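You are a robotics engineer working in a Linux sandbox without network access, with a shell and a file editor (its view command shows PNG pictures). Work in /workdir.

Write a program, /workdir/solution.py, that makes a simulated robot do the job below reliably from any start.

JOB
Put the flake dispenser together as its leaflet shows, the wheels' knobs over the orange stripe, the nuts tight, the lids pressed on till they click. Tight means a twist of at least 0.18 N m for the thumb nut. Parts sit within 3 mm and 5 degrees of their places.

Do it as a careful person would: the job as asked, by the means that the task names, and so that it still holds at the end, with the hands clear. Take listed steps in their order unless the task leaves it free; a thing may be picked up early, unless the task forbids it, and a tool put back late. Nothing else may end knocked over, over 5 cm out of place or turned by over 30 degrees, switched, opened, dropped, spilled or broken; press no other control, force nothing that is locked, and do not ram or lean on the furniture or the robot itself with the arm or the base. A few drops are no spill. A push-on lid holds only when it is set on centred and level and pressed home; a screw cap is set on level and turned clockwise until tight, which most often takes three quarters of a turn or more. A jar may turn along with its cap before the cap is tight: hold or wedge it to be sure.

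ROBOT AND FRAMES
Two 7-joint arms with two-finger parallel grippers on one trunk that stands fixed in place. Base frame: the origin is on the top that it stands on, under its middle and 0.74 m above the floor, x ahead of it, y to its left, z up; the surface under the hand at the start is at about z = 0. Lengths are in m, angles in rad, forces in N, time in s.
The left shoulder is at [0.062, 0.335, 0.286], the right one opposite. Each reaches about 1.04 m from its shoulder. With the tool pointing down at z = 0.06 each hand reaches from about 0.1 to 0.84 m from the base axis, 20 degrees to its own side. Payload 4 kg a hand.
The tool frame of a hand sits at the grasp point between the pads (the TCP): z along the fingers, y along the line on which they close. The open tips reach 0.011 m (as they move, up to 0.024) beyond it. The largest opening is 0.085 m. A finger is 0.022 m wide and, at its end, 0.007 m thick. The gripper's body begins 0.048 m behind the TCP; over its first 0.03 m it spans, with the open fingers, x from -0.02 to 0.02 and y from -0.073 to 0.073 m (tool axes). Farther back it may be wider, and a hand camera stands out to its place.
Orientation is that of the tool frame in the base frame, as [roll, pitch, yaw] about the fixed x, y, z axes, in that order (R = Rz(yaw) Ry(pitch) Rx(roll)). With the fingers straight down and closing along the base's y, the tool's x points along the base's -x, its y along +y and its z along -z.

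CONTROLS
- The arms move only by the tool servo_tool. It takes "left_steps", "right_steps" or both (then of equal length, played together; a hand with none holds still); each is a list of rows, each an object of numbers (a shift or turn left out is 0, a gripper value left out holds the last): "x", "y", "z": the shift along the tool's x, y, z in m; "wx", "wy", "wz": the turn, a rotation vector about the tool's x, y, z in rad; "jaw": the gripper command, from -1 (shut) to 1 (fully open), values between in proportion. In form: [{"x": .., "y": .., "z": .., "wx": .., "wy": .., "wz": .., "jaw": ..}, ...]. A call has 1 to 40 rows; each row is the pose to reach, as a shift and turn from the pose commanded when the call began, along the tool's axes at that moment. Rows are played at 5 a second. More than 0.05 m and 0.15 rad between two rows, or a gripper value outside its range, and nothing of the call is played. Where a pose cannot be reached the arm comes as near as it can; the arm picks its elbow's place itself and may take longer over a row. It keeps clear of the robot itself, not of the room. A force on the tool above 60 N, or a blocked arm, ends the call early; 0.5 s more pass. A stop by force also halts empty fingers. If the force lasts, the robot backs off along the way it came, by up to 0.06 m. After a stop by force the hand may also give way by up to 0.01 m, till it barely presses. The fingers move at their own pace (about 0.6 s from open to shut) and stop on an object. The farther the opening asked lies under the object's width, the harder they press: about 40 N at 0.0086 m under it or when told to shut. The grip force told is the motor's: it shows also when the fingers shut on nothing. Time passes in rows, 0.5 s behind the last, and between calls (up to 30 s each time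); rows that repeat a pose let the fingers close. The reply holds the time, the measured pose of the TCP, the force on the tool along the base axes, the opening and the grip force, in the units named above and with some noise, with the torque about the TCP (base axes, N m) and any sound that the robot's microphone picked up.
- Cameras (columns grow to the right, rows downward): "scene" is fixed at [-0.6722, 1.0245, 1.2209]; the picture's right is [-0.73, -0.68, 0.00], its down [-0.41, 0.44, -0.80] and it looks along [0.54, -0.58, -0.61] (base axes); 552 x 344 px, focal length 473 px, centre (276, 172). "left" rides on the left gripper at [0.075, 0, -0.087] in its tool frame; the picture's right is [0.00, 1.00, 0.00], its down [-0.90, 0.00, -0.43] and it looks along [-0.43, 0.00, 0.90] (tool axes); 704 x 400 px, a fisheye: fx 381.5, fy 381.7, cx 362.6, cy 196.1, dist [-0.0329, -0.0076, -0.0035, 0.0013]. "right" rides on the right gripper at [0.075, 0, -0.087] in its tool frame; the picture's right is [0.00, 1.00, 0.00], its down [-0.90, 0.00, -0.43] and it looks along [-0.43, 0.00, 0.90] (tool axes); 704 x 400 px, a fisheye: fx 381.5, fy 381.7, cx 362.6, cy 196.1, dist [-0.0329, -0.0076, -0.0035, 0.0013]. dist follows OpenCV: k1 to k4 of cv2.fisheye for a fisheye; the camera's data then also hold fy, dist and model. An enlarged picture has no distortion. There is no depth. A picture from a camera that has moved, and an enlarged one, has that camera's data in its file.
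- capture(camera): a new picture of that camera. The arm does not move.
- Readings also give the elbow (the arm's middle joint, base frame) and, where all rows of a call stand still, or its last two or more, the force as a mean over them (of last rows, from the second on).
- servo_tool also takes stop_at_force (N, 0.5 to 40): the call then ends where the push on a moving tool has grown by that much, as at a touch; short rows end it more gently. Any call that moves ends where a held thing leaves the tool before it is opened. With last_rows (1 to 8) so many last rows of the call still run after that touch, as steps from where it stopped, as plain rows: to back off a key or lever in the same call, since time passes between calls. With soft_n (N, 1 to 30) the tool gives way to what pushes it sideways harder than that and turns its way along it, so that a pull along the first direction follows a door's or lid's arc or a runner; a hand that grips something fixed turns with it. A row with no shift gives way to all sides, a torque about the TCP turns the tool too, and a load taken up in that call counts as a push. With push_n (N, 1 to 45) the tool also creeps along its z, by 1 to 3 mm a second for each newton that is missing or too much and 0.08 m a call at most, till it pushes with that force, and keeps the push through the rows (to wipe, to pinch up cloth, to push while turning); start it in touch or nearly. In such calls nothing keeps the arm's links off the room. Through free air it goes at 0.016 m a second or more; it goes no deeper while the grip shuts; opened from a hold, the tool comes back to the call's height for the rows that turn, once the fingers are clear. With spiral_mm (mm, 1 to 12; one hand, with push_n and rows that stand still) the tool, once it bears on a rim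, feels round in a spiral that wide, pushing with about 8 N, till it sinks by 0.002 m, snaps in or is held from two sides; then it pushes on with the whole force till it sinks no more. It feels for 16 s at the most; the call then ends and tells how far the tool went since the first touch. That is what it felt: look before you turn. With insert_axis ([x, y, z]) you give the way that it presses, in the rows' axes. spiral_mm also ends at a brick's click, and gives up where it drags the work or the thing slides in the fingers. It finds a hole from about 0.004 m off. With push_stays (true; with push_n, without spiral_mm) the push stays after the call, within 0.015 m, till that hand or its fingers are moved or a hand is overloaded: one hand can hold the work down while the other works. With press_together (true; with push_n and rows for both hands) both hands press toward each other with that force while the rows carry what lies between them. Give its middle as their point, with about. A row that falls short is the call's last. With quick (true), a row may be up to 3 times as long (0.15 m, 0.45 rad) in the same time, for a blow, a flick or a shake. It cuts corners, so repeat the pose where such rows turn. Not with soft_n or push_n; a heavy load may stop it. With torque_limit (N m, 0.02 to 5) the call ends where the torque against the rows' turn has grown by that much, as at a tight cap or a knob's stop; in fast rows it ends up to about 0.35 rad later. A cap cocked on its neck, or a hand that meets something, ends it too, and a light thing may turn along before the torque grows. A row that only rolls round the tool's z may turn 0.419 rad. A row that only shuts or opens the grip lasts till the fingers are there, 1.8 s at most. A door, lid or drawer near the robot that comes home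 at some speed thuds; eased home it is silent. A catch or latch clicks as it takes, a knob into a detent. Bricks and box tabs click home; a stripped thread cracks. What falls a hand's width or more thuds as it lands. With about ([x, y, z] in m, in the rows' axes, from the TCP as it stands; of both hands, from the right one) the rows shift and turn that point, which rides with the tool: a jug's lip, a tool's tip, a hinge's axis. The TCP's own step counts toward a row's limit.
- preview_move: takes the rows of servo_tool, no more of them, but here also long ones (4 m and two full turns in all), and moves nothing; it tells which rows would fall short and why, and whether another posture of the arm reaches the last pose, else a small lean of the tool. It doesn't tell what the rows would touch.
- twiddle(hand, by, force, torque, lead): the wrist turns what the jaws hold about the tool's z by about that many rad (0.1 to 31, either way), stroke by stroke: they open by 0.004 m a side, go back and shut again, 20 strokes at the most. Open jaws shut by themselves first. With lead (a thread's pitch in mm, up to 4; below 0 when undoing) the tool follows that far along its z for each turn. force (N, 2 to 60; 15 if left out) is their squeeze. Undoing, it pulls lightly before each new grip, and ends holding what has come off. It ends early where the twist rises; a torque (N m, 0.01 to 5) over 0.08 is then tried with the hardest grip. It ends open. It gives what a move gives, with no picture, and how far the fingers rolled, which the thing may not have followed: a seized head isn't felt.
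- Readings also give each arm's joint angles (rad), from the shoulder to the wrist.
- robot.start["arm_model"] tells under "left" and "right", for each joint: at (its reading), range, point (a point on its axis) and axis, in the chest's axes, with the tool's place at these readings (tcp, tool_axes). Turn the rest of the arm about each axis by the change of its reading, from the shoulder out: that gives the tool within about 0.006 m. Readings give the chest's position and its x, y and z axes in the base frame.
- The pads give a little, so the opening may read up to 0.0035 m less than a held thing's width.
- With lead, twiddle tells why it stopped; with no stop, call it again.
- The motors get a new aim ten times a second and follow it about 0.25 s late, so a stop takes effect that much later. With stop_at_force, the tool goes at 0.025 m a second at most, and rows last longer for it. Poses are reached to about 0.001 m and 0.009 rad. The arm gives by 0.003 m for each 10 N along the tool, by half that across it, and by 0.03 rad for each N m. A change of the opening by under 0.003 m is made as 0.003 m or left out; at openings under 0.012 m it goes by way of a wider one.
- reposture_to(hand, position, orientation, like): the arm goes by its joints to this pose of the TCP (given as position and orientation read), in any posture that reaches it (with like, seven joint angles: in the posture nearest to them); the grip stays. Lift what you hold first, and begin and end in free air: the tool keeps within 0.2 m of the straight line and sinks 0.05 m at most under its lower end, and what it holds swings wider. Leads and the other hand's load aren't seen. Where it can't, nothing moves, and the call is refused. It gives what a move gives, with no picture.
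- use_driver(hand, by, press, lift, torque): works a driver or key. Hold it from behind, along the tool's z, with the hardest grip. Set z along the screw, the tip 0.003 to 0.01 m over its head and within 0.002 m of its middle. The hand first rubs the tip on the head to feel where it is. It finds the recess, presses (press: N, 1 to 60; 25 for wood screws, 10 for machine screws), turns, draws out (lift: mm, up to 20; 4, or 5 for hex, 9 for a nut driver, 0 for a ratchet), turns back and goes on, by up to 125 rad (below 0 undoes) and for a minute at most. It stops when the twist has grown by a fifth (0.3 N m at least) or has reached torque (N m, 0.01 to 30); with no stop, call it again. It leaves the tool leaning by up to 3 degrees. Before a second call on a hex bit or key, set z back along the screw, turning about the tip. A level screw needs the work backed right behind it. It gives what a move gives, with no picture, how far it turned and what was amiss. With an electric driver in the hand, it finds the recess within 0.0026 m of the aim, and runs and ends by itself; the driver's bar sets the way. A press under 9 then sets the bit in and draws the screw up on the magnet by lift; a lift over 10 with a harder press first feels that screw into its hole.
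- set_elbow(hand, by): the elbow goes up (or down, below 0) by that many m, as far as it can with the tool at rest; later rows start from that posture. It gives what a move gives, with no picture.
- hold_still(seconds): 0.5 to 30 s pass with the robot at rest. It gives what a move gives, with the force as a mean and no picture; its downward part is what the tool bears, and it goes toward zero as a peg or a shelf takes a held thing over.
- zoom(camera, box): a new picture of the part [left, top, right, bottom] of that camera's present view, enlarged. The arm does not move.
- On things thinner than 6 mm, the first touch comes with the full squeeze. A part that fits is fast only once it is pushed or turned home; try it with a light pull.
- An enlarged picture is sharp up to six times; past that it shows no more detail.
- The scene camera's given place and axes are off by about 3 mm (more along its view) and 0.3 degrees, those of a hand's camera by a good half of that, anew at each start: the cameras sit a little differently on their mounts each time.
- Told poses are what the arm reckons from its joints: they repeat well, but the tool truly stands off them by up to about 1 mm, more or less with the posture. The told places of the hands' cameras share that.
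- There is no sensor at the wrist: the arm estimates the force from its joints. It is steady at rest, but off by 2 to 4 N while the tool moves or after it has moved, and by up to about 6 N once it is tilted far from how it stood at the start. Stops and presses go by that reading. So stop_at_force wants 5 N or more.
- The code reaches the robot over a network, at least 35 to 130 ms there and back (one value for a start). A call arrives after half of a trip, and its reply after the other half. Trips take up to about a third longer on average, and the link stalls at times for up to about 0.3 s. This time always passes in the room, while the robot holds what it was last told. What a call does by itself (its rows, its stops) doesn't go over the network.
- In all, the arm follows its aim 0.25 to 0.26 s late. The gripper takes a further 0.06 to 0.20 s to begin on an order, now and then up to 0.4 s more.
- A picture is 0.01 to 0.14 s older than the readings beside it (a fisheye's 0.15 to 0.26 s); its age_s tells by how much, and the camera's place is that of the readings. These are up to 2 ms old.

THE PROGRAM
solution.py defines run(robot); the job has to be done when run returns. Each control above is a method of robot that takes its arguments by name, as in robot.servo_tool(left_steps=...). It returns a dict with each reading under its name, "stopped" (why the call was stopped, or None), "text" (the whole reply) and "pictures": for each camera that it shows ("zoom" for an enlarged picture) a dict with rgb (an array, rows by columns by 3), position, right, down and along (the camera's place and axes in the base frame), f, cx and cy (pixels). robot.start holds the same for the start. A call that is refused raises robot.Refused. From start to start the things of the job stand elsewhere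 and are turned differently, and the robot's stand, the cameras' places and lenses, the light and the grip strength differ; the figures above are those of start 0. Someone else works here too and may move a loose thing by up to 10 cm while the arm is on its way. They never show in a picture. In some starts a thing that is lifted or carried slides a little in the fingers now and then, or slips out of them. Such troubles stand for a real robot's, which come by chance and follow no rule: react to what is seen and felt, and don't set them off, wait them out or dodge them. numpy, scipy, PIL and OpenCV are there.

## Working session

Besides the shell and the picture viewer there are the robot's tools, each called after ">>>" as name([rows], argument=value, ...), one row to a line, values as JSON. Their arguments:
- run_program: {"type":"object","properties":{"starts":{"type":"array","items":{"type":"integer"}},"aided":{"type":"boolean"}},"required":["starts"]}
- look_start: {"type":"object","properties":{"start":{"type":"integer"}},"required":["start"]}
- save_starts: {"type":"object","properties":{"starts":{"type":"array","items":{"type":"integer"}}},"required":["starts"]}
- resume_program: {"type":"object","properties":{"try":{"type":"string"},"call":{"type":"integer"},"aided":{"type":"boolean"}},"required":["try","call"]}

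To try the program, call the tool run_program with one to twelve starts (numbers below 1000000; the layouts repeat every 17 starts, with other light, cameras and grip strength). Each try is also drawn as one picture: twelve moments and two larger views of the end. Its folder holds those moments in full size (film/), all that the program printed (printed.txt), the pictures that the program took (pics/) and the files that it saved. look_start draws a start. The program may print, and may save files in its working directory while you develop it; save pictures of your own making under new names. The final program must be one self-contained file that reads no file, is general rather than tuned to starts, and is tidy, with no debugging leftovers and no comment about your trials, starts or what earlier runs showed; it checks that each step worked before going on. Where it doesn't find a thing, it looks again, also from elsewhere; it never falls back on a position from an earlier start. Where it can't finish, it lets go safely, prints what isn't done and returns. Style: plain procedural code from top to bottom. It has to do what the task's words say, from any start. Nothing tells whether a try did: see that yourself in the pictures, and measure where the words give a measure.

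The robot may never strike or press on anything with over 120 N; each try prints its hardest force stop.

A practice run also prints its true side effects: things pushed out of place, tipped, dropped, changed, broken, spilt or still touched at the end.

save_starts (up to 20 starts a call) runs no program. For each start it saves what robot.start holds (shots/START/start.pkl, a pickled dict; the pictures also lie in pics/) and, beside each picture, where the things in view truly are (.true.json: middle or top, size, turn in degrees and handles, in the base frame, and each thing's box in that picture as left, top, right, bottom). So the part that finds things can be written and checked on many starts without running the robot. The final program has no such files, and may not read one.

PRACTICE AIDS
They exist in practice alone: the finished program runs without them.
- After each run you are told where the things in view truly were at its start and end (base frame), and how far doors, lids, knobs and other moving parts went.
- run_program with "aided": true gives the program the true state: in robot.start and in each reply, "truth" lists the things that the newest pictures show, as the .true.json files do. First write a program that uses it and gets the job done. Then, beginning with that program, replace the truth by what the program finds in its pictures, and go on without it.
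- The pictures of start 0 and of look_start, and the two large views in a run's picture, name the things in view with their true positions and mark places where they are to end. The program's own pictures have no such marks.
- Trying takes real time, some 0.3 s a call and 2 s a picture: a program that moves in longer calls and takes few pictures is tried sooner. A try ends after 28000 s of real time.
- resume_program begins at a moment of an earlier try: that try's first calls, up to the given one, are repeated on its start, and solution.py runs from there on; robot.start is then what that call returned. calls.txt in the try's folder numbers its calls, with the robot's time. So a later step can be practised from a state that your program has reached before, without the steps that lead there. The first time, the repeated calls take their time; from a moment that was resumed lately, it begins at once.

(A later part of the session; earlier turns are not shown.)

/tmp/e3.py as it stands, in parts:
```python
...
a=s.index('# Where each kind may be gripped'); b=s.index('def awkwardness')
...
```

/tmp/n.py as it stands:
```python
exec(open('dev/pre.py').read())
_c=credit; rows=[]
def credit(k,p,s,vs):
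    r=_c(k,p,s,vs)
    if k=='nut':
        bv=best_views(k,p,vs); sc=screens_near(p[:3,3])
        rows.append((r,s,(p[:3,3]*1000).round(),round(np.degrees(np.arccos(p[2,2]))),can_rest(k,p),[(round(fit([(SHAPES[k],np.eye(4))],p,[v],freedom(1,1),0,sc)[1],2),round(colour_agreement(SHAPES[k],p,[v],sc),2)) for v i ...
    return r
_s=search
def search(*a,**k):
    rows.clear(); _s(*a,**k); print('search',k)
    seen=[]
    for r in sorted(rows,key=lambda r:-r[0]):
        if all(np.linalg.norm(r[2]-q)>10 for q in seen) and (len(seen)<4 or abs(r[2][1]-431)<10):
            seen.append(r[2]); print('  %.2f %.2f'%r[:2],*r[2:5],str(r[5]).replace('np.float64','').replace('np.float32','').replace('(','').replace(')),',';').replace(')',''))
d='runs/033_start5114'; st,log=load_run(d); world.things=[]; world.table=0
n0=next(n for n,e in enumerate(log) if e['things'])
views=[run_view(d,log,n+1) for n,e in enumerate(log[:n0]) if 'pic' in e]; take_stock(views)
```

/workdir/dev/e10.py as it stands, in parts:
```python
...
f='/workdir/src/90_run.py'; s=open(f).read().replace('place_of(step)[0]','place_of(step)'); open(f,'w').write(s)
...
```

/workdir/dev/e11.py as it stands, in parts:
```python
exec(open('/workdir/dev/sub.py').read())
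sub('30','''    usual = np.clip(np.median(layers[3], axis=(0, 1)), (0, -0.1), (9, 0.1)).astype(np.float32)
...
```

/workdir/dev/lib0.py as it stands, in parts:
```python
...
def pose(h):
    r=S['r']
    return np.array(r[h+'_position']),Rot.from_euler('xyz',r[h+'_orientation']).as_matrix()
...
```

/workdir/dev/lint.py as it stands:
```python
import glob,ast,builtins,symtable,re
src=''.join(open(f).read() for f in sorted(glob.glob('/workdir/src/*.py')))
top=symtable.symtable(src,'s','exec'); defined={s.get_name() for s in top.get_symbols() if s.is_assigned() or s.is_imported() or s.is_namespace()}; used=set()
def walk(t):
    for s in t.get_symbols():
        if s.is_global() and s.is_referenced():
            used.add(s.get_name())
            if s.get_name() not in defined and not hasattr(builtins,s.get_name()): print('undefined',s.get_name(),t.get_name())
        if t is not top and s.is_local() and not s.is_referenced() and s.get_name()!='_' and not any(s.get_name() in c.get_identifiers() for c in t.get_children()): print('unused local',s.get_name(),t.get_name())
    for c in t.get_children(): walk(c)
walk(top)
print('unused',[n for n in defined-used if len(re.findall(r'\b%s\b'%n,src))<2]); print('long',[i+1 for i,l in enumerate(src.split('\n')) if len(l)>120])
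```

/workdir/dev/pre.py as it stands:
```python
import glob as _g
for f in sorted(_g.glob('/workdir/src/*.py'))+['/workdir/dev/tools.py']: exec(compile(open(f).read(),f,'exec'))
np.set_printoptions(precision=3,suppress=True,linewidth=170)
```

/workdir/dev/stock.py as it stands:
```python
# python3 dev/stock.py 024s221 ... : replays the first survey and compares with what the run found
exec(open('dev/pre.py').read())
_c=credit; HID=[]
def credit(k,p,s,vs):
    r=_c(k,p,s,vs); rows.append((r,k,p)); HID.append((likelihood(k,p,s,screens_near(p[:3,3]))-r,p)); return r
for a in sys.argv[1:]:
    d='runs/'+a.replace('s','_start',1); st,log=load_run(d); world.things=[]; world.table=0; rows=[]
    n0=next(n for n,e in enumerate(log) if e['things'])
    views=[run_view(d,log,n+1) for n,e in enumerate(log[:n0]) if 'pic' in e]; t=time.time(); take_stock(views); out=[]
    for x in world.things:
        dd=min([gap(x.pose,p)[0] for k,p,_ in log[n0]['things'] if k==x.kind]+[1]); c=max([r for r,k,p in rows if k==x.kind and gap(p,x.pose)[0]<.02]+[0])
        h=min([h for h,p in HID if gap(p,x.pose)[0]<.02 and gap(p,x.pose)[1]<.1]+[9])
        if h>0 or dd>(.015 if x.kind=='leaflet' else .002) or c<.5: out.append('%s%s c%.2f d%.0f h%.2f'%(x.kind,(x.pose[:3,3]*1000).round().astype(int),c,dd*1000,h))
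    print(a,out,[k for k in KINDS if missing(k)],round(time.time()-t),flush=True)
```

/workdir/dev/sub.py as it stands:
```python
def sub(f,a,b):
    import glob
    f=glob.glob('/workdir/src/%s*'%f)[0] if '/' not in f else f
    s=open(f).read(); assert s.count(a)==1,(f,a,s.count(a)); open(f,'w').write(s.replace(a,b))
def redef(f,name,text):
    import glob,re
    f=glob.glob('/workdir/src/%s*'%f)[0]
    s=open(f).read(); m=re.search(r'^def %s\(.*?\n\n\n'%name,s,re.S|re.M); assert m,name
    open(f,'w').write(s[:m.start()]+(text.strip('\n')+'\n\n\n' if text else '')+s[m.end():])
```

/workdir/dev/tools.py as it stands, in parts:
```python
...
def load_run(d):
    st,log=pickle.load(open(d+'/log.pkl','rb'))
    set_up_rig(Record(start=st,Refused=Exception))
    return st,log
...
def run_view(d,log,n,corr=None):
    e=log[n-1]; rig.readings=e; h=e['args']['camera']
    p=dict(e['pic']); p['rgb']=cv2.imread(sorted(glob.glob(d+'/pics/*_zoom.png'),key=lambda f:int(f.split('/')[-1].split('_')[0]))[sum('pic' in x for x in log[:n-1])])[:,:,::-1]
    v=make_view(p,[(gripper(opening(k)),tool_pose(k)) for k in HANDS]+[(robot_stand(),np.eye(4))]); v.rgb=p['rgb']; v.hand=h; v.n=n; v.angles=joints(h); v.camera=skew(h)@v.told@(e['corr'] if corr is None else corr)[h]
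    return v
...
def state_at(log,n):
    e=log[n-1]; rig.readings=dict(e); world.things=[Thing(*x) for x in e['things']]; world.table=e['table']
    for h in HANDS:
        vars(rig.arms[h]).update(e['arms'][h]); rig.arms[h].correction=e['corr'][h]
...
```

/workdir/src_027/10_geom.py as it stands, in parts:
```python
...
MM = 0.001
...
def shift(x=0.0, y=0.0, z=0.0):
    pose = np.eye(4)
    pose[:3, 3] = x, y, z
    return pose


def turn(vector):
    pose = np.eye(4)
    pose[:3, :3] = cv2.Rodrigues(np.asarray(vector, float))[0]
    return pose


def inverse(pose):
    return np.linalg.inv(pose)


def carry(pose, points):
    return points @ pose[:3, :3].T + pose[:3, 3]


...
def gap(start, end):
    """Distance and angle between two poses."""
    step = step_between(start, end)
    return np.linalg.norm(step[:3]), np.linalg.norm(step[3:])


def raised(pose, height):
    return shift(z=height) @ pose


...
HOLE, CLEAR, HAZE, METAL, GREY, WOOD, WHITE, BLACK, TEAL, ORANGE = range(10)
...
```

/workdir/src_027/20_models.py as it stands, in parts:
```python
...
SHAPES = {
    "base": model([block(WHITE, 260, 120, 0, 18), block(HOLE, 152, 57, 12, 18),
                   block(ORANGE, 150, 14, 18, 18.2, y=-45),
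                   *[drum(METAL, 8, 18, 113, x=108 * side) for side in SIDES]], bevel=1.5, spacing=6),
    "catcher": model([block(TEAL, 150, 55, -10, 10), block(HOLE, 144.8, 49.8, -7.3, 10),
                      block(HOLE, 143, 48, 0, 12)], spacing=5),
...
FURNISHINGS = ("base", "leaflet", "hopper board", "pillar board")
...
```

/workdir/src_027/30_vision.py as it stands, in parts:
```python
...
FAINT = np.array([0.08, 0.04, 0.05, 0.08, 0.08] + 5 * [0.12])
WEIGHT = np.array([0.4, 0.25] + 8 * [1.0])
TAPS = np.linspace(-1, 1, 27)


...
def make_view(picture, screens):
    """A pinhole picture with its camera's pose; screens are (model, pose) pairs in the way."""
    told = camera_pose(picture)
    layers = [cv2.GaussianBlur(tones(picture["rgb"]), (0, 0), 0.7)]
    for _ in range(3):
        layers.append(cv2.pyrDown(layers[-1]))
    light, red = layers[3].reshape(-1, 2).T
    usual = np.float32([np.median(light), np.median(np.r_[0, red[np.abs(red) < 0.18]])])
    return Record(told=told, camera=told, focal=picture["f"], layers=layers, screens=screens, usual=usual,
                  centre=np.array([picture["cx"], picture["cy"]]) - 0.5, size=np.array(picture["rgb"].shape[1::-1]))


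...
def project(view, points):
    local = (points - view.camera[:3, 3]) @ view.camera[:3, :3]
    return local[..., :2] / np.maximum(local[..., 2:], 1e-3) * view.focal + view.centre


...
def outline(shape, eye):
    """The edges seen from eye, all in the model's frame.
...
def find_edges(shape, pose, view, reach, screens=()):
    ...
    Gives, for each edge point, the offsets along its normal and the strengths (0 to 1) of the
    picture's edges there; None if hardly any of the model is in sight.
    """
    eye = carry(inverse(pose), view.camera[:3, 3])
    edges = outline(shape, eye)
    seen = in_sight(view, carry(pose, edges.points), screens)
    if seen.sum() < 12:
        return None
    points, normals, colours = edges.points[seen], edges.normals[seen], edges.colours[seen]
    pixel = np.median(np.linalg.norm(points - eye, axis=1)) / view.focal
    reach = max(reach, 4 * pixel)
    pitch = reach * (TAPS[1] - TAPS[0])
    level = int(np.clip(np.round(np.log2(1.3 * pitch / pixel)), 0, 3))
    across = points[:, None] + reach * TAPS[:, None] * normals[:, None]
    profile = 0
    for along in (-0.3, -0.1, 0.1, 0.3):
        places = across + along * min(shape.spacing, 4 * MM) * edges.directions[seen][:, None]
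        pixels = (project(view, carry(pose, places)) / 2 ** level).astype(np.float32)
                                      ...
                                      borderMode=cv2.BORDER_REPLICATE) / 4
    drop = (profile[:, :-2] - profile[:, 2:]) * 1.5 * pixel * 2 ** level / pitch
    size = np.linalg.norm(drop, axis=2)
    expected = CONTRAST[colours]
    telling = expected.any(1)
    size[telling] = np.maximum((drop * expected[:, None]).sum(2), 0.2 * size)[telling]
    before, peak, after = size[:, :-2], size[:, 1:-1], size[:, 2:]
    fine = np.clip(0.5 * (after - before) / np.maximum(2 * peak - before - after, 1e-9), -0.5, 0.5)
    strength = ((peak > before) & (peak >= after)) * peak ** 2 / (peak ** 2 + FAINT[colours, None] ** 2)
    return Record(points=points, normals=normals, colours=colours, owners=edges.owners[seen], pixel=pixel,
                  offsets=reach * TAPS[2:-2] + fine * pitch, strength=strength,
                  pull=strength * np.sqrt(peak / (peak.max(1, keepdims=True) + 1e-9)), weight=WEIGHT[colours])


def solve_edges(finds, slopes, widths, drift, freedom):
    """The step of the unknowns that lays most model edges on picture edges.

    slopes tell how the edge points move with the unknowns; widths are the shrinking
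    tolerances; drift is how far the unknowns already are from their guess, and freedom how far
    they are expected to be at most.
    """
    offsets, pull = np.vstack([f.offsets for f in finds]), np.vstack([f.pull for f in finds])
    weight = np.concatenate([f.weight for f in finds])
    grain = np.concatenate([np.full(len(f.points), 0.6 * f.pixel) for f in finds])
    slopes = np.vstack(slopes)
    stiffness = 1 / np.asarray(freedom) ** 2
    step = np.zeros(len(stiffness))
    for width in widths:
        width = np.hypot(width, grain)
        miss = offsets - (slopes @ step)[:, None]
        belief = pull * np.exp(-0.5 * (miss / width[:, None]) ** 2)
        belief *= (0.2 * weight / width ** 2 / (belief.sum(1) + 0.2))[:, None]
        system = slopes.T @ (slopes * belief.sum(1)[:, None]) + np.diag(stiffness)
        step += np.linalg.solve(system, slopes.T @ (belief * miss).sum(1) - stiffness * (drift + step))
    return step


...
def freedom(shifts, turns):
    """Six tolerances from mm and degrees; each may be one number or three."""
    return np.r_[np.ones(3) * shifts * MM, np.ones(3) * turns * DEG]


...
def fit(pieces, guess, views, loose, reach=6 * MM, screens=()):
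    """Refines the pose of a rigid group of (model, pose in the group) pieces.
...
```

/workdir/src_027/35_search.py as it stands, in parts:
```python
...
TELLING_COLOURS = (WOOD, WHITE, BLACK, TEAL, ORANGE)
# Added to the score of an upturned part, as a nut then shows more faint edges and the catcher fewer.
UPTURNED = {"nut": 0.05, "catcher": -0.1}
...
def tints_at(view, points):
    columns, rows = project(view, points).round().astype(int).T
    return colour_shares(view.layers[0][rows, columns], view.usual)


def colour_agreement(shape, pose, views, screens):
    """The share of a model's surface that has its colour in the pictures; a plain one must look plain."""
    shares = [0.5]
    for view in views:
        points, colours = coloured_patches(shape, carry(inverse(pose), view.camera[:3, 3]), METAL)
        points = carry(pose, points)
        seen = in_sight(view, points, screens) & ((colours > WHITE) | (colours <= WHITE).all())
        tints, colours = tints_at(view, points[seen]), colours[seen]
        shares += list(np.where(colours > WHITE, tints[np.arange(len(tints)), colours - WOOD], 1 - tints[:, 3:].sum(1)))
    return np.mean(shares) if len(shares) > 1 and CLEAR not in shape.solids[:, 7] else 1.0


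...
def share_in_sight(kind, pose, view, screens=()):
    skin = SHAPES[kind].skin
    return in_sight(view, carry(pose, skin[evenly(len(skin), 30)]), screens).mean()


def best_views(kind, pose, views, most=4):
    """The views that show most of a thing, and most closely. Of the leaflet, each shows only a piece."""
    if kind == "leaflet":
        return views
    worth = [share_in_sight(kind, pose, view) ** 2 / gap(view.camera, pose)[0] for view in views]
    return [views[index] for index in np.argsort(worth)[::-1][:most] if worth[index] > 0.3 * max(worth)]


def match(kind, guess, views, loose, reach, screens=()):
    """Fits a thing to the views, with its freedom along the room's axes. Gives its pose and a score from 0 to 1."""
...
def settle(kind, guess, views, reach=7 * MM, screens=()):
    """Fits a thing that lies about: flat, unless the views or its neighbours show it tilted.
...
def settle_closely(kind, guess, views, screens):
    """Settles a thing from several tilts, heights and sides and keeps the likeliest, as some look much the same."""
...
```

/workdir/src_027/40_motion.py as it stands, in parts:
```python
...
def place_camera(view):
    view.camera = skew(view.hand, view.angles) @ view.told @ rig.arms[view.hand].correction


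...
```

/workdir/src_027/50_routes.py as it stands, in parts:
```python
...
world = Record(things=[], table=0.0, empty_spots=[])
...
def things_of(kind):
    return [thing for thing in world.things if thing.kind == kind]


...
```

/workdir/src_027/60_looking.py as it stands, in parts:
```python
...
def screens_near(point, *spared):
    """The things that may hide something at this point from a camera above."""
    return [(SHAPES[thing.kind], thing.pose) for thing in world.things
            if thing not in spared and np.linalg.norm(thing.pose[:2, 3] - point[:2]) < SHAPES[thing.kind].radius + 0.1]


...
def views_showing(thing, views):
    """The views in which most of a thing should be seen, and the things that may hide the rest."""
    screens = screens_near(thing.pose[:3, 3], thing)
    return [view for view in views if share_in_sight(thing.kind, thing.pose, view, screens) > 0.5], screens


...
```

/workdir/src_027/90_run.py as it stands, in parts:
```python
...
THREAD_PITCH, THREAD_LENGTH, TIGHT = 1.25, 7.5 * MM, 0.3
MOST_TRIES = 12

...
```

```bash
cd /workdir && cat dev/events.py | head -30; cat dev/evtest.py; grep -n '^def ' dev/tools.py; cat >> /tmp/n.py <<'E'
E
cat > /tmp/n2.py <<'E'
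exec(open('dev/pre.py').read())
d='runs/033_start5114'; st,log=load_run(d); ims=[]
def crop(v,p,k='nut'):
    c=project(v,p[:3,3]); r=int(45*MM/gap(v.camera,p)[0]*v.focal); s=200/(2*r)
    M=np.array([[s,0,100-s*c[0]],[0,s,100-s*c[1]]]); im=cv2.warpAffine(np.ascontiguousarray(v.rgb[...,::-1]),M,(200,200),flags=cv2.INTER_CUBIC)
    e=outline(SHAPES[k],carry(inverse(p),v.camera[:3,3]))
    for q in project(v,carry(p,e.points)): cv2.circle(im,tuple(((q-c)*s+100).round().astype(int).tolist()),0,(0,255,255),1)
    return im
for n in (79,95,108):
    state_at(log,n+1); th=[t for t in things_of('nut') if abs(t.pose[1,3]-.187)>.005][0]
    vs=[run_view(d,log,m+1) for m in range(n) if 'pic' in log[m]][-3:]
    sc=screens_near(th.pose[:3,3],th)
    print(n,(th.pose[:3,3]*1000).round(),round(np.degrees(np.arccos(th.pose[2,2]))),['%.2f/%.2f/%.2f'%(fit([(SHAPES['nut'],np.eye(4))],th.pose,[v],freedom(1,1),0,sc)[1],colour_agreement(SHAPES['nut'],th.pose,[v],sc),share_in_sight('nut',th.pose,v,sc)) for v in vs])
    ims.append(np.hstack([crop(v,th.pose) for v in vs]))
cv2.imwrite('v/a.png',np.vstack(ims))
E
python3 /tmp/n2.py
```

```text
# lists all searches after the start with where the sought thing was later picked up
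import re,glob,pickle,os
ev=[]
for d in sorted(glob.glob('runs/0*')):
    if d<'runs/013' or not os.path.exists(d+'/log.pkl') or d[5:8] in('020','021','022','023'): continue
    L=[l for l in open(d+'/printed.txt') if l.strip()]
    for i,l in enumerate(L):
        m=re.match(r'\s*(\d+)\s+\d+\s+find_(near \[(.*?)\]|anywhere)',l)
        if m:
            s=L[i-1] if 'search' in L[i-1] else ''
            got=re.findall(r'(\w+)@\[(.*?)\]',s)
            picks=[(k,[int(x) for x in p.split()]) for x in L[i:] for k,p in re.findall(r' pick (\w+)@\[(.*?)\] .*-> True',x)]
            ev.append((d,int(m[1]),m[3] and [int(x) for x in m[3].split()],[(k,[int(x) for x in p.split()]) for k,p in got],picks))
pickle.dump(ev,open('events.pkl','wb'))
import numpy as np
for i,(d,n,p,got,picks) in enumerate(ev):
    print(i,d[5:],n,'near' if p else 'any',[(k,q,'OK' if any(k==kk and np.linalg.norm(np.array(q)-pp)<15 for kk,pp in picks) else '?') for k,q in got])
# python3 dev/evtest.py i j k ... : replays the searches listed by dev/events.py
exec(open('dev/pre.py').read())
EV=pickle.load(open('events.pkl','rb')); _c=credit; last=None
def credit(k,p,s,vs):
    r=_c(k,p,s,vs); rows.append((r,k,p)); return r
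look_round=lambda *a:views; survey=lambda:views
for i in map(int,sys.argv[1:]):
    d,b,pt,got,picks=EV[i]
    if d!=last: st,log=load_run(d); last=d
    state_at(log,b); ns=[n for n in range(1,b+1) if 'pic' in log[n-1]][-(3 if pt else 18):]
    if pt: ns=[n for n in ns if n>b-8]
    views=[run_view(d,log,n) for n in ns]; state_at(log,b); before=list(world.things); rows=[]; t=time.time()
    find_near(np.array(pt)/1000) if pt else find_anywhere(next(k for k in KINDS if missing(k)))
    new=[x for x in world.things if x not in before]; out=[]
    for x in new:
        q=(x.pose[:3,3]*1000).round().astype(int); c=[r for r,k,p in rows if p is x.pose][0]
        rival=max([r for r,k,p in rows if k==x.kind and gap(p,x.pose)[0]>.03 and can_rest(k,p)]+[0])
        out.append('%s %s c%.2f/%.2f %s'%(x.kind,q,c,rival,'same' if any(k==x.kind and np.linalg.norm(q-p)<8 for k,p in got) else 'NEW'))
    print(i,d[5:],b,out,'' if len(new)==len(got) and 'NEW' not in str(out) else 'WAS %s'%got,[k for k in KINDS if missing(k)],round(time.time()-t),flush=True)
2:def load_view(f,corr=None):
6:def draw(view,items,crop=None,size=None,screens=()):
21:def montage(ims,cols,out,w=None):
26:def fit_dims(fn,par,groups,bevel=0.5,spacing=2,iters=4,camfree=(0.5,0.05),verbose=True):
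51:def load_run(d):
55:def at_call(log,n): rig.readings=log[n-1]
56:def run_view(d,log,n,corr=None):
62:def truth(s):
68:def load_found(d):
73:def state_at(log,n):
77:def fit_dims2(fn,par,obs,bevel=0.5,spacing=1.5,free=(0.35,0.3),reaches=(3,2,1.5,1,.7)):
96:def held_views(d,kind):
107:def close_views(d,kind):
114:def bare_view(d,n):
79 [ 293. -150.   11.] 90 ['0.55/0.95/1.00', '0.39/0.83/1.00', '0.50/1.00/1.00']
95 [390.  11.   4.] 180 ['0.44/1.00/1.00', '0.35/1.00/1.00', '0.36/0.99/0.37']
108 [406. 176.  16.] 126 ['0.66/1.00/1.00', '0.41/1.00/0.97', '0.45/1.00/0.97']
```

View /workdir/v/a.png

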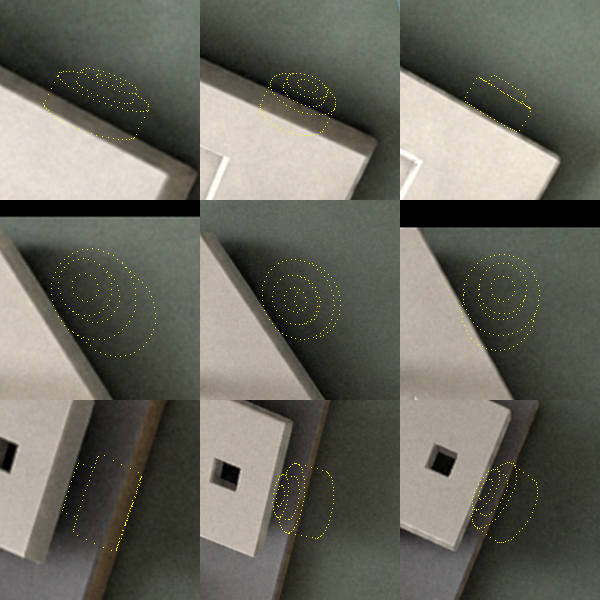

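```bash
cd /workdir && cat > /tmp/g.py <<'E'
exec(open('dev/pre.py').read())
import glob
out=[]
for d in sorted(glob.glob('runs/02[4-9]_*')+glob.glob('runs/03[03]_*')):
    if '027' in d: continue
    st,log=load_run(d); ns=[n+1 for n,e in enumerate(log[:70]) if 'pic' in e]
    for n in ns[1],ns[10]:
        v=run_view(d,log,n); L=v.layers[0][...,0]; r=np.abs(L-cv2.GaussianBlur(L,(0,0),1.5)); B=np.exp(cv2.GaussianBlur(L,(0,0),1.5))
        out.append((np.median(r*B),d[5:],v.hand,[np.median((r*B)[(B>a)&(B<b)]) for a,b in((0,100),(100,160),(160,260),(260,400),(400,800))],np.exp(v.usual[0])))
out.sort()
for o in out[::9]+out[-7:]: print('%.2f'%o[0],o[1],o[2],np.round(o[3],2),int(o[4]))
E
python3 /tmp/g.py 2>/dev/null
```

```text
0.70 029_start280 left [0.65 0.91 0.77 0.64 0.71] 268
0.86 024_start249 right [1.76 0.78 1.96 0.84 0.77] 345
0.93 029_start278 right [2.67 1.44 1.24 0.83 1.12] 336
1.01 026_start263 right [2.15 1.19 1.29 0.89 1.34] 323
1.10 024_start246 right [2.67 1.09 1.64 1.08 0.99] 364
1.19 025_start255 right [2.15 1.62 1.37 1.13 1.14] 342
1.38 024_start221 left [1.58 1.47 1.46 1.37 1.3 ] 329
1.58 026_start260 left [2.72 1.53 3.03 1.51 1.55] 361
1.87 024_start245 right [2.06 2.09 2.63 1.72 1.86] 300
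2.12 025_start252 left [3.33 2.16 2.86 2.04 2.02] 332
2.35 029_start280 right [2.73 2.56 3.01 2.16 4.58] 309
2.29 024_start246 left [3.21 2.14 4.07 2.29 2.19] 379
2.35 029_start280 right [2.73 2.56 3.01 2.16 4.58] 309
2.36 028_start269 right [3.92 2.83 2.56 3.35 2.14] 444
2.36 030_start287 left [2.9  2.32 3.8  2.26 2.33] 346
2.40 033_start5114 right [3.   3.08 2.69 2.23 2.71] 306
2.43 028_start266 left [2.37 2.46 3.1  2.27 2.45] 340
2.49 029_start279 left [2.46 2.63 2.42 2.6  2.43] 291
```

```bash
cd /workdir && cat > /tmp/n3.py <<'E'
exec(open('dev/pre.py').read())
exec(open('/tmp/n2.py').read().split('ims=[]')[1].split('for n in (79')[0])
st,log=load_run('runs/030_start286'); P=[p for k,p,s in log[290]['things'] if k=='nut' and p[1,3]>.4][0]; t0=log[290]['table']
d='runs/033_start5114'; st,log=load_run(d); state_at(log,60)
vs=[run_view(d,log,m+1,log[60]['corr']) for m in range(58) if 'pic' in log[m]]
state_at(log,60)
for v in vs: place_camera(v)
P=raised(P,world.table-t0); sc=screens_near(P[:3,3]); bv=best_views('nut',P,vs); rows=[]
def show(tag,p,s):
    print(tag,(p[:3,3]*1000).round(),round(np.degrees(np.arccos(p[2,2]))),'%.2f %.2f'%(s,credit('nut',p,s,vs)),['%.2f/%.2f'%(fit([(SHAPES['nut'],np.eye(4))],p,[v],freedom(1,1),0,sc)[1],colour_agreement(SHAPES['nut'],p,[v],sc)) for v in bv]); rows.append(np.hstack([crop(v,p) for v in bv]))
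print((P[:3,3]*1000).round(), world.table,[(t.kind,(t.pose[:3,3]*1000).round(1)) for t in world.things[:4]])
show('true',*settle('nut',P,vs,3*MM,sc))
g=shift(.235,.423,0)@turn(X*np.pi)
show('close',*settle_closely('nut',g,vs,sc))
cv2.imwrite('v/a.png',np.vstack(rows))
E
python3 /tmp/n3.py
```

```text
[232. 431.   5.] -0.003158010864135235 [('base', array([278.8, -34.2,  -2.9])), ('leaflet', array([607.8,  -1.4, 128.8])), ('hopper board', array([ 381.6, -329.6,   -3.2])), ('pillar board', array([307.1, 299.1,  -4.7]))]
true [232. 431.   5.] 12 0.46 0.42 ['0.75/0.60', '0.41/0.22', '0.85/0.65', '0.73/0.61']
close [236. 423.   1.] 180 0.40 0.37 ['0.42/0.81', '0.47/0.64', '0.45/0.79', '0.56/0.93']
```

View /workdir/v/a.png

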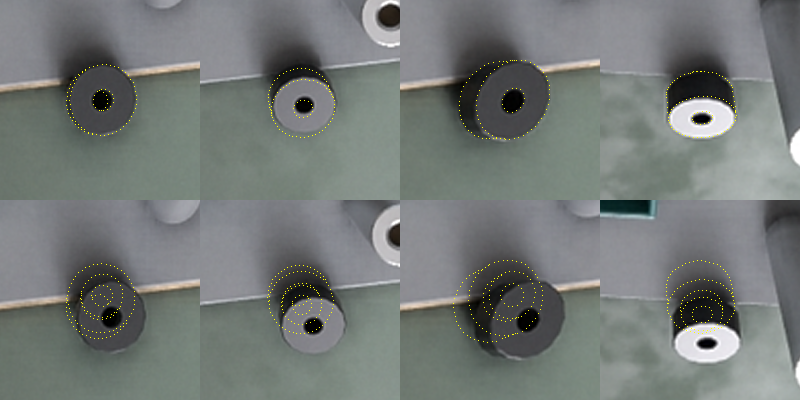

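```bash
cd /workdir && cat > /tmp/e.py <<'E'
exec(open('dev/sub.py').read())
sub('30','''TAPS = np.linspace(-1, 1, 27)
''','''# Where the grain is a larger share of the brightness than this, an edge needs that much more contrast.
GRAINY = 0.008
TAPS = np.linspace(-1, 1, 27)
''')
sub('30','''    return Record(told=told, camera=told, focal=picture["f"], layers=layers, screens=screens, usual=usual,
''','''    brightness = np.exp(layers[0][..., 0])
    grain = np.median(np.abs(brightness - cv2.GaussianBlur(brightness, (0, 0), 1.5)))
    return Record(told=told, camera=told, focal=picture["f"], layers=layers, screens=screens, usual=usual, grain=grain,
''')
sub('30','''    strength = ((peak > before) & (peak >= after)) * peak ** 2 / (peak ** 2 + FAINT[colours, None] ** 2)
''','''    faint = FAINT[colours, None] * np.maximum(view.grain / 2 ** level / np.exp(profile[:, 2:-2, 0]) / GRAINY, 1)
    strength = ((peak > before) & (peak >= after)) * peak ** 2 / (peak ** 2 + faint ** 2)
''')
sub('30','''    grain = np.concatenate([np.full(len(f.points), 0.6 * f.pixel) for f in finds])''','''    blur = np.concatenate([np.full(len(f.points), 0.6 * f.pixel) for f in finds])''')
sub('30','''np.hypot(width, grain)''','''np.hypot(width, blur)''')
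sub('35','''        tints, colours = tints_at(view, points[seen]), colours[seen]
        shares += list(np.where(colours > WHITE, tints[np.arange(len(tints)), colours - WOOD], 1 - tints[:, 3:].sum(1)))
''','''        tints, colours = tints_at(view, points[seen]), colours[seen]
        own, plain = tints[np.arange(len(tints)), colours - WOOD], 1 - tints[:, 3:].sum(1)
        shares += list(np.select([colours < BLACK, colours == BLACK], [plain, own + GLOSS * (plain - own)], own))
''')
sub('35','''# Added to the score''','''# How far any grey passes for black, which may shine.
GLOSS = 0.4
# Added to the score''')
E
python3 /tmp/e.py; sed -n 56,61p dev/tools.py; sed -n 73,76p dev/tools.py; sed -n 107,113p dev/tools.py; python3 /tmp/n.py; python3 /tmp/n2.py; python3 /tmp/n3.py | tail -2
```

```text
def run_view(d,log,n,corr=None):
    e=log[n-1]; rig.readings=e; h=e['args']['camera']
    p=dict(e['pic']); p['rgb']=cv2.imread(sorted(glob.glob(d+'/pics/*_zoom.png'),key=lambda f:int(f.split('/')[-1].split('_')[0]))[sum('pic' in x for x in log[:n-1])])[:,:,::-1]
    v=make_view(p,[(gripper(opening(k)),tool_pose(k)) for k in HANDS]+[(robot_stand(),np.eye(4))]); v.rgb=p['rgb']; v.hand=h; v.n=n; v.angles=joints(h); v.camera=skew(h)@v.told@(e['corr'] if corr is None else corr)[h]
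    return v
NAMES={'dispenser base':'base','crumb catcher':'catcher','bridge plate':'plate','pillar':'pillar','chute':'chute','paddle wheel':'wheel','hopper':'hopper','thumb nut':'nut','hopper lid':'lid','dispenser leaflet':'leaflet','hopper board':'hopper board','pillar board':'pillar board'}
def state_at(log,n):
    e=log[n-1]; rig.readings=dict(e); world.things=[Thing(*x) for x in e['things']]; world.table=e['table']
    for h in HANDS:
        vars(rig.arms[h]).update(e['arms'][h]); rig.arms[h].correction=e['corr'][h]
def close_views(d,kind):
    st,log=load_run(d); out=[]
    for n,e in enumerate(log):
        if 'pic' in e and n+5<len(log) and any(log[n+4]['arms'][h]['held']==kind and not e['arms'][h]['held'] for h in HANDS):
            v=run_view(d,log,n+1); T=tool_pose(v.hand)@shift(z=.1)
            out.append([v,min([p for k,p,_ in e['things'] if k==kind],key=lambda p:gap(p,T)[0])])
    return out
search {}
search {'least': 0.45}
  0.75 0.80 [253. 186.  15.] 0 True [0.76, 1.0; 0.74, 1.0; 0.85, 1.0; 0.76, 0.99]
  0.52 0.56 [232. 431.   5.] 11 True [0.74, 0.76; 0.44, 0.53; 0.84, 0.78; 0.7, 0.78]
  0.44 0.43 [258. 170.   2.] 180 True [0.39, 0.96; 0.41, 0.98; 0.49, 0.96; 0.41, 0.93]
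  0.39 0.44 [236. 423.   0.] 180 True [0.42, 0.88; 0.47, 0.76; 0.47, 0.87; 0.56, 0.83]
search {'thorough': True}
79 [ 293. -150.   11.] 90 ['0.43/0.97/1.00', '0.29/0.90/1.00', '0.44/1.00/1.00']
95 [390.  11.   4.] 180 ['0.35/1.00/1.00', '0.24/1.00/1.00', '0.24/0.99/0.37']
108 [406. 176.  16.] 126 ['0.48/1.00/1.00', '0.30/1.00/0.97', '0.30/1.00/0.97']
true [232. 431.   5.] 12 0.56 0.52 ['0.75/0.76', '0.41/0.54', '0.84/0.79', '0.72/0.76']
close [235. 423.   1.] 180 0.43 0.42 ['0.42/0.88', '0.46/0.78', '0.47/0.87', '0.52/0.94']
```

```bash
cd /workdir && cat > dev/scorecmp.py <<'E'
# scores of the known parts in each triple of close views, without and with the grain and gloss terms
exec(open('dev/pre.py').read())
R={}
for a in sys.argv[1:]:
    d='runs/'+a.replace('s','_start',1); st,log=load_run(d); ns=[n+1 for n,e in enumerate(log) if 'pic' in e and n>60 and not any(x['held'] for x in e['arms'].values())]
    i=0
    while i+2<len(ns):
        if ns[i+2]-ns[i]>6 or ns[i+2]>=len(log): i+=1; continue
        state_at(log,ns[i+2]+1); vs=[run_view(d,log,n) for n in ns[i:i+3]]
        for t in world.things:
            if t.kind in FURNISHINGS or t.seat is not None and t.kind not in('hopper','lid','nut'): continue
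            sh,sc=views_showing(t,vs)
            if len(sh)>1:
                s=[]
                for GRAINY,GLOSS in (1,0),(.008,.4): s.append(match(t.kind,t.pose,sh,freedom(2,2),2*MM,sc)[1])
                R.setdefault(t.kind+('*' if t.seat is not None else ''),[]).append((s[1],s[0],a,ns[i+2]))
        i+=3
for k,r in R.items():
    r.sort(); n,o=np.array([x[:2] for x in r]).T
    print(k,len(r),'median %.2f->%.2f worst change %.2f'%(np.median(o),np.median(n),(n-o).min()),['%.2f>%.2f %s:%d'%(x[1],x[0],x[2][4:],x[3]) for x in r[:4]])
E
(python3 dev/scorecmp.py 029s280 024s246 028s269 030s287 > /tmp/o1 2>&1 & python3 dev/scorecmp.py 028s266 029s279 025s252 024s245 > /tmp/o2 2>&1; wait); cat /tmp/o1 /tmp/o2
```

```text
catcher 4 median 0.78->0.74 worst change -0.06 ['0.78>0.72 287:68', '0.78>0.73 280:67', '0.80>0.75 269:67', '0.77>0.77 246:67']
plate 10 median 0.89->0.89 worst change -0.00 ['0.84>0.84 246:178', '0.85>0.85 269:109', '0.87>0.87 280:223', '0.88>0.88 280:67']
nut 46 median 0.84->0.83 worst change -0.05 ['0.62>0.62 269:281', '0.79>0.75 280:324', '0.78>0.76 246:172', '0.71>0.77 280:264']
pillar 19 median 0.79->0.78 worst change -0.07 ['0.68>0.61 287:68', '0.64>0.64 280:67', '0.66>0.65 246:111', '0.67>0.66 246:147']
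nut* 62 median 0.84->0.82 worst change -0.06 ['0.34>0.41 246:667', '0.34>0.44 280:745', '0.33>0.44 246:629', '0.45>0.50 280:783']
chute 14 median 0.73->0.69 worst change -0.12 ['0.68>0.60 280:366', '0.71>0.63 280:374', '0.77>0.65 280:410', '0.67>0.66 287:398']
wheel 33 median 0.73->0.69 worst change -0.07 ['0.46>0.39 280:366', '0.56>0.49 280:435', '0.55>0.55 246:427', '0.63>0.58 287:531']
lid 57 median 0.83->0.83 worst change -0.07 ['0.51>0.47 280:536', '0.55>0.51 280:590', '0.53>0.51 280:572', '0.68>0.67 269:575']
hopper 23 median 0.69->0.68 worst change -0.01 ['0.54>0.54 246:368', '0.60>0.60 287:598', '0.61>0.61 269:519', '0.64>0.65 280:611']
hopper* 15 median 0.66->0.66 worst change -0.00 ['0.62>0.62 246:590', '0.64>0.63 280:706', '0.63>0.63 280:745', '0.64>0.64 280:783']
lid* 11 median 0.84->0.83 worst change -0.01 ['0.74>0.74 246:716', '0.77>0.77 246:667', '0.81>0.80 280:783', '0.82>0.81 287:745']
catcher 4 median 0.79->0.74 worst change -0.08 ['0.69>0.69 279:66', '0.78>0.70 266:68', '0.80>0.78 252:67', '0.82>0.79 245:66']
plate 11 median 0.89->0.89 worst change -0.01 ['0.86>0.85 266:68', '0.87>0.86 252:109', '0.88>0.88 252:67', '0.88>0.88 279:66']
nut 37 median 0.83->0.80 worst change -0.13 ['0.75>0.62 266:177', '0.67>0.65 252:284', '0.69>0.65 279:283', '0.64>0.69 279:180']
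pillar 10 median 0.75->0.74 worst change -0.01 ['0.62>0.61 245:141', '0.68>0.67 266:112', '0.70>0.70 279:106', '0.73>0.73 279:66']
nut* 61 median 0.84->0.83 worst change -0.10 ['0.22>0.31 279:540', '0.37>0.47 266:630', '0.64>0.69 252:602', '0.65>0.71 245:585']
chute 12 median 0.75->0.73 worst change -0.05 ['0.59>0.55 279:270', '0.67>0.65 279:340', '0.67>0.65 266:389', '0.68>0.66 252:375']
lid 49 median 0.84->0.83 worst change -0.03 ['0.70>0.70 279:340', '0.72>0.71 245:362', '0.75>0.74 245:506', '0.74>0.74 279:483']
wheel 33 median 0.71->0.68 worst change -0.14 ['0.69>0.56 252:484', '0.71>0.57 252:478', '0.61>0.62 279:365', '0.67>0.63 245:469']
hopper 22 median 0.71->0.71 worst change -0.01 ['0.61>0.61 252:553', '0.62>0.62 266:538', '0.62>0.62 279:372', '0.63>0.63 279:514']
hopper* 15 median 0.72->0.72 worst change -0.01 ['0.63>0.63 279:507', '0.66>0.66 245:585', '0.66>0.66 279:540', '0.66>0.66 245:622']
lid* 11 median 0.87->0.85 worst change -0.03 ['0.79>0.79 279:577', '0.84>0.83 245:622', '0.87>0.84 266:683', '0.84>0.84 279:621']
```

```bash
cd /workdir && cat > /tmp/e.py <<'E'
exec(open('dev/sub.py').read())
sub('30','''# Where the grain is a larger share of the brightness than this, an edge needs that much more contrast.
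''','''# Grainy shadows pass for black things. So where the grain is a larger share of the brightness than this,
# the edges of black solids need that much more contrast.
''')
sub('30','''    faint = FAINT[colours, None] * np.maximum(view.grain / 2 ** level / np.exp(profile[:, 2:-2, 0]) / GRAINY, 1)
''','''    grain = view.grain / 2 ** level / np.exp(profile[:, 2:-2, 0]) * (shape.solids[owners, 7:] == BLACK)
    faint = FAINT[colours, None] * np.maximum(grain / GRAINY, 1)
''')
sub('30','''    points, normals, colours = edges.points[seen], edges.normals[seen], edges.colours[seen]
''','''    points, normals, colours, owners = edges.points[seen], edges.normals[seen], edges.colours[seen], edges.owners[seen]
''')
sub('30','owners=edges.owners[seen], pixel=pixel,','owners=owners, pixel=pixel,')
sub('90','MOST_TRIES = 12','MOST_TRIES = 16')
E
python3 /tmp/e.py; python3 dev/lint.py | grep -v 'unused local'; python3 dev/events.py | grep nut | cut -c1-150
```

```text
unused ['run']
long []
57 013_start113 259 near [('nut', [108, 139, 99], 'OK')]
59 013_start113 318 near [('nut', [312, 418, 11], 'OK')]
60 013_start113 391 near [('nut', [225, 545, 2], 'OK')]
87 016_start218 252 near [('nut', [335, 231, 9], 'OK')]
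89 017_start205 230 near [('nut', [331, 333, 19], 'OK')]
91 017_start213 192 near [('nut', [355, 259, 9], 'OK')]
106 019_start237 277 near [('nut', [374, 276, 13], 'OK')]
117 024_start246 229 near [('nut', [291, 90, 4], '?')]
118 024_start246 261 near [('nut', [236, 77, 4], 'OK')]
121 025_start250 380 any [('nut', [589, 336, 9], 'OK')]
122 025_start250 407 near [('nut', [329, 217, 5], 'OK')]
127 026_start259 288 near [('nut', [339, 211, 14], 'OK')]
129 026_start263 310 near [('nut', [360, 140, 16], 'OK')]
150 028_start265 81 near [('catcher', [373, 99, 8], 'OK'), ('nut', [379, 141, 12], 'OK')]
155 029_start277 237 near [('nut', [290, 214, 14], 'OK')]
167 033_start5114 79 near [('nut', [293, -150, 11], '?')]
168 033_start5114 95 near [('nut', [390, 11, 4], '?')]
169 033_start5114 108 near [('nut', [406, 176, 16], '?')]
170 033_start5114 129 near [('nut', [259, 172, 1], '?')]
```

```bash
cd /workdir && ls && diff -r src src_027; cat /tmp/n.py; cat dev/final.sh
```

```text
dev
dres1_a.pkl
dres1_b.pkl
dres1_c.pkl
dres1_d.pkl
dres2_a.pkl
dres2_b.pkl
dres2_c.pkl
dres2_d.pkl
drops1.pkl
drops2.pkl
events.pkl
pics
runs
shots
solution.py
src
src_011
src_013
src_016
src_017
src_018
src_023
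src_025
src_026
src_027
start0
tab.py
tab.txt
v
diff -r src/30_vision.py src_027/30_vision.py
9,11d8
< # Grainy shadows pass for black things. So where the grain is a larger share of the brightness than this,
< # the edges of black solids need that much more contrast.
< GRAINY = 0.008
37,39c34
<     brightness = np.exp(layers[0][..., 0])
<     grain = np.median(np.abs(brightness - cv2.GaussianBlur(brightness, (0, 0), 1.5)))
<     return Record(told=told, camera=told, focal=picture["f"], layers=layers, screens=screens, usual=usual, grain=grain,
---
>     return Record(told=told, camera=told, focal=picture["f"], layers=layers, screens=screens, usual=usual,
116c111
<     points, normals, colours, owners = edges.points[seen], edges.normals[seen], edges.colours[seen], edges.owners[seen]
---
>     points, normals, colours = edges.points[seen], edges.normals[seen], edges.colours[seen]
135,138c130,131
<     grain = view.grain / 2 ** level / np.exp(profile[:, 2:-2, 0]) * (shape.solids[owners, 7:] == BLACK)
<     faint = FAINT[colours, None] * np.maximum(grain / GRAINY, 1)
<     strength = ((peak > before) & (peak >= after)) * peak ** 2 / (peak ** 2 + faint ** 2)
<     return Record(points=points, normals=normals, colours=colours, owners=owners, pixel=pixel,
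---
>     strength = ((peak > before) & (peak >= after)) * peak ** 2 / (peak ** 2 + FAINT[colours, None] ** 2)
>     return Record(points=points, normals=normals, colours=colours, owners=edges.owners[seen], pixel=pixel,
152c145
<     blur = np.concatenate([np.full(len(f.points), 0.6 * f.pixel) for f in finds])
---
>     grain = np.concatenate([np.full(len(f.points), 0.6 * f.pixel) for f in finds])
157c150
<         width = np.hypot(width, blur)
---
>         width = np.hypot(width, grain)
diff -r src/35_search.py src_027/35_search.py
6,7d5
< # How far any grey passes for black, which may shine.
< GLOSS = 0.4
157,158c155
<         own, plain = tints[np.arange(len(tints)), colours - WOOD], 1 - tints[:, 3:].sum(1)
<         shares += list(np.select([colours < BLACK, colours == BLACK], [plain, own + GLOSS * (plain - own)], own))
---
>         shares += list(np.where(colours > WHITE, tints[np.arange(len(tints)), colours - WOOD], 1 - tints[:, 3:].sum(1)))
diff -r src/90_run.py src_027/90_run.py
13c13
< MOST_TRIES = 16
---
> MOST_TRIES = 12
exec(open('dev/pre.py').read())
_c=credit; rows=[]
def credit(k,p,s,vs):
    r=_c(k,p,s,vs)
    if k=='nut':
        bv=best_views(k,p,vs); sc=screens_near(p[:3,3])
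        rows.append((r,s,(p[:3,3]*1000).round(),round(np.degrees(np.arccos(p[2,2]))),can_rest(k,p),[(round(fit([(SHAPES[k],np.eye(4))],p,[v],freedom(1,1),0,sc)[1],2),round(colour_agreement(SHAPES[k],p,[v],sc),2)) for v in bv]))
    return r
_s=search
def search(*a,**k):
    rows.clear(); _s(*a,**k); print('search',k)
    seen=[]
    for r in sorted(rows,key=lambda r:-r[0]):
        if all(np.linalg.norm(r[2]-q)>10 for q in seen) and (len(seen)<4 or abs(r[2][1]-431)<10):
            seen.append(r[2]); print('  %.2f %.2f'%r[:2],*r[2:5],str(r[5]).replace('np.float64','').replace('np.float32','').replace('(','').replace(')),',';').replace(')',''))
d='runs/033_start5114'; st,log=load_run(d); world.things=[]; world.table=0
n0=next(n for n,e in enumerate(log) if e['things'])
views=[run_view(d,log,n+1) for n,e in enumerate(log[:n0]) if 'pic' in e]; take_stock(views)
cd /workdir && python3 - <<'PY'
import glob,ast
s=''.join(open(f).read() for f in sorted(glob.glob('src/*.py'))).rstrip('\n')+'\n'
ast.parse(s); open('solution.py','w').write(s); print(s.count('\n'),'lines')
PY
```

```bash
cd /workdir && (timeout 560 python3 /tmp/n.py > /tmp/n.out 2>&1 &) ; timeout 560 python3 dev/evtest.py 57 59 60 87 89 91 106 117 118 121 122 127 129 150 155 2>&1 | cut -c1-160; cat /tmp/n.out | cut -c1-200
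```

```text
57 013_start113 259 ['nut [108 139  99] c0.89/0.22 same']  [] 12
59 013_start113 318 ['nut [312 418  11] c0.92/0.28 same']  ['nut'] 16
60 013_start113 391 ['nut [225 545   2] c0.89/0.30 same']  ['nut'] 15
87 016_start218 252 ['nut [335 231   9] c0.83/0.35 same']  [] 14
89 017_start205 230 ['nut [331 333  19] c0.79/0.37 same']  [] 15
91 017_start213 192 ['nut [355 259   9] c0.88/0.40 same']  [] 16
106 019_start237 277 ['nut [374 276  13] c0.89/0.37 same']  [] 18
117 024_start246 229 ['nut [291  90   4] c0.77/0.31 same']  [] 16
118 024_start246 261 ['nut [236  77   4] c0.82/0.24 same']  [] 15
121 025_start250 380 ['nut [589 336   9] c0.72/0.35 same']  [] 25
122 025_start250 407 ['nut [329 217   5] c0.80/0.32 same']  [] 13
127 026_start259 288 ['nut [339 211  14] c0.92/0.36 same']  [] 13
129 026_start263 310 ['nut [359 140  16] c0.79/0.36 same']  [] 14
150 028_start265 81 ['catcher [373  99   8] c0.76/0.20 same', 'nut [379 141  12] c0.64/0.36 same']  [] 39
155 029_start277 237 ['nut [290 214  14] c0.85/0.35 same']  [] 15
search {}
search {'least': 0.45}
  0.75 0.81 [253. 186.  15.] 0 True [0.76, 1.0; 0.74, 1.0; 0.86, 1.0; 0.78, 0.98]
  0.40 0.44 [236. 423.   0.] 180 True [0.42, 0.88; 0.49, 0.77; 0.45, 0.86; 0.58, 0.83]
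  0.35 0.35 [ 309. -297.   28.] 90 True [0.31, 1.0; 0.33, 1.0; 0.34, 0.98; 0.37, 1.0]
  0.30 0.27 [ 336. -397.   11.] 180 True [0.27, 1.0; 0.21, 0.94; 0.31, 1.0; 0.27, 0.96]
search {'thorough': True}
  0.52 0.56 [232. 431.   5.] 11 True [0.75, 0.76; 0.44, 0.53; 0.84, 0.78; 0.7, 0.78]
  0.41 0.44 [ 489. -647.   13.] 90 True [0.49, 1.0; 0.3, 1.0]
  0.41 0.45 [420. 385.  16.] 90 True [0.48, 0.95; 0.46, 0.93; 0.28, 1.0; 0.52, 1.0]
  0.40 0.44 [236. 423.   0.] 180 True [0.41, 0.88; 0.48, 0.77; 0.46, 0.86; 0.58, 0.84]
```

```bash
cd /workdir && (timeout 560 python3 dev/stock.py 024s243 029s280 030s287 > /tmp/s.out 2>&1 &) ; timeout 560 python3 dev/evtest.py 167 168 169 170 2>&1 | cut -c1-160; sleep 200; cat /tmp/s.out | cut -c1-260
```

```text
167 033_start5114 79 [] WAS [('nut', [293, -150, 11])] ['nut'] 16
168 033_start5114 95 [] WAS [('nut', [390, 11, 4])] ['nut'] 15
169 033_start5114 108 ['nut [263 163  18] c0.45/0.32 NEW'] WAS [('nut', [406, 176, 16])] [] 14
170 033_start5114 129 [] WAS [('nut', [259, 172, 1])] ['nut'] 11
024s243 ['leaflet[589 -14 125] c0.42 d16 h0.00'] [] 82
029s280 ['pillar board[344 259  -4] c0.44 d0 h0.00', 'hopper[ 198 -502   45] c0.48 d0 h0.00'] [] 87
```

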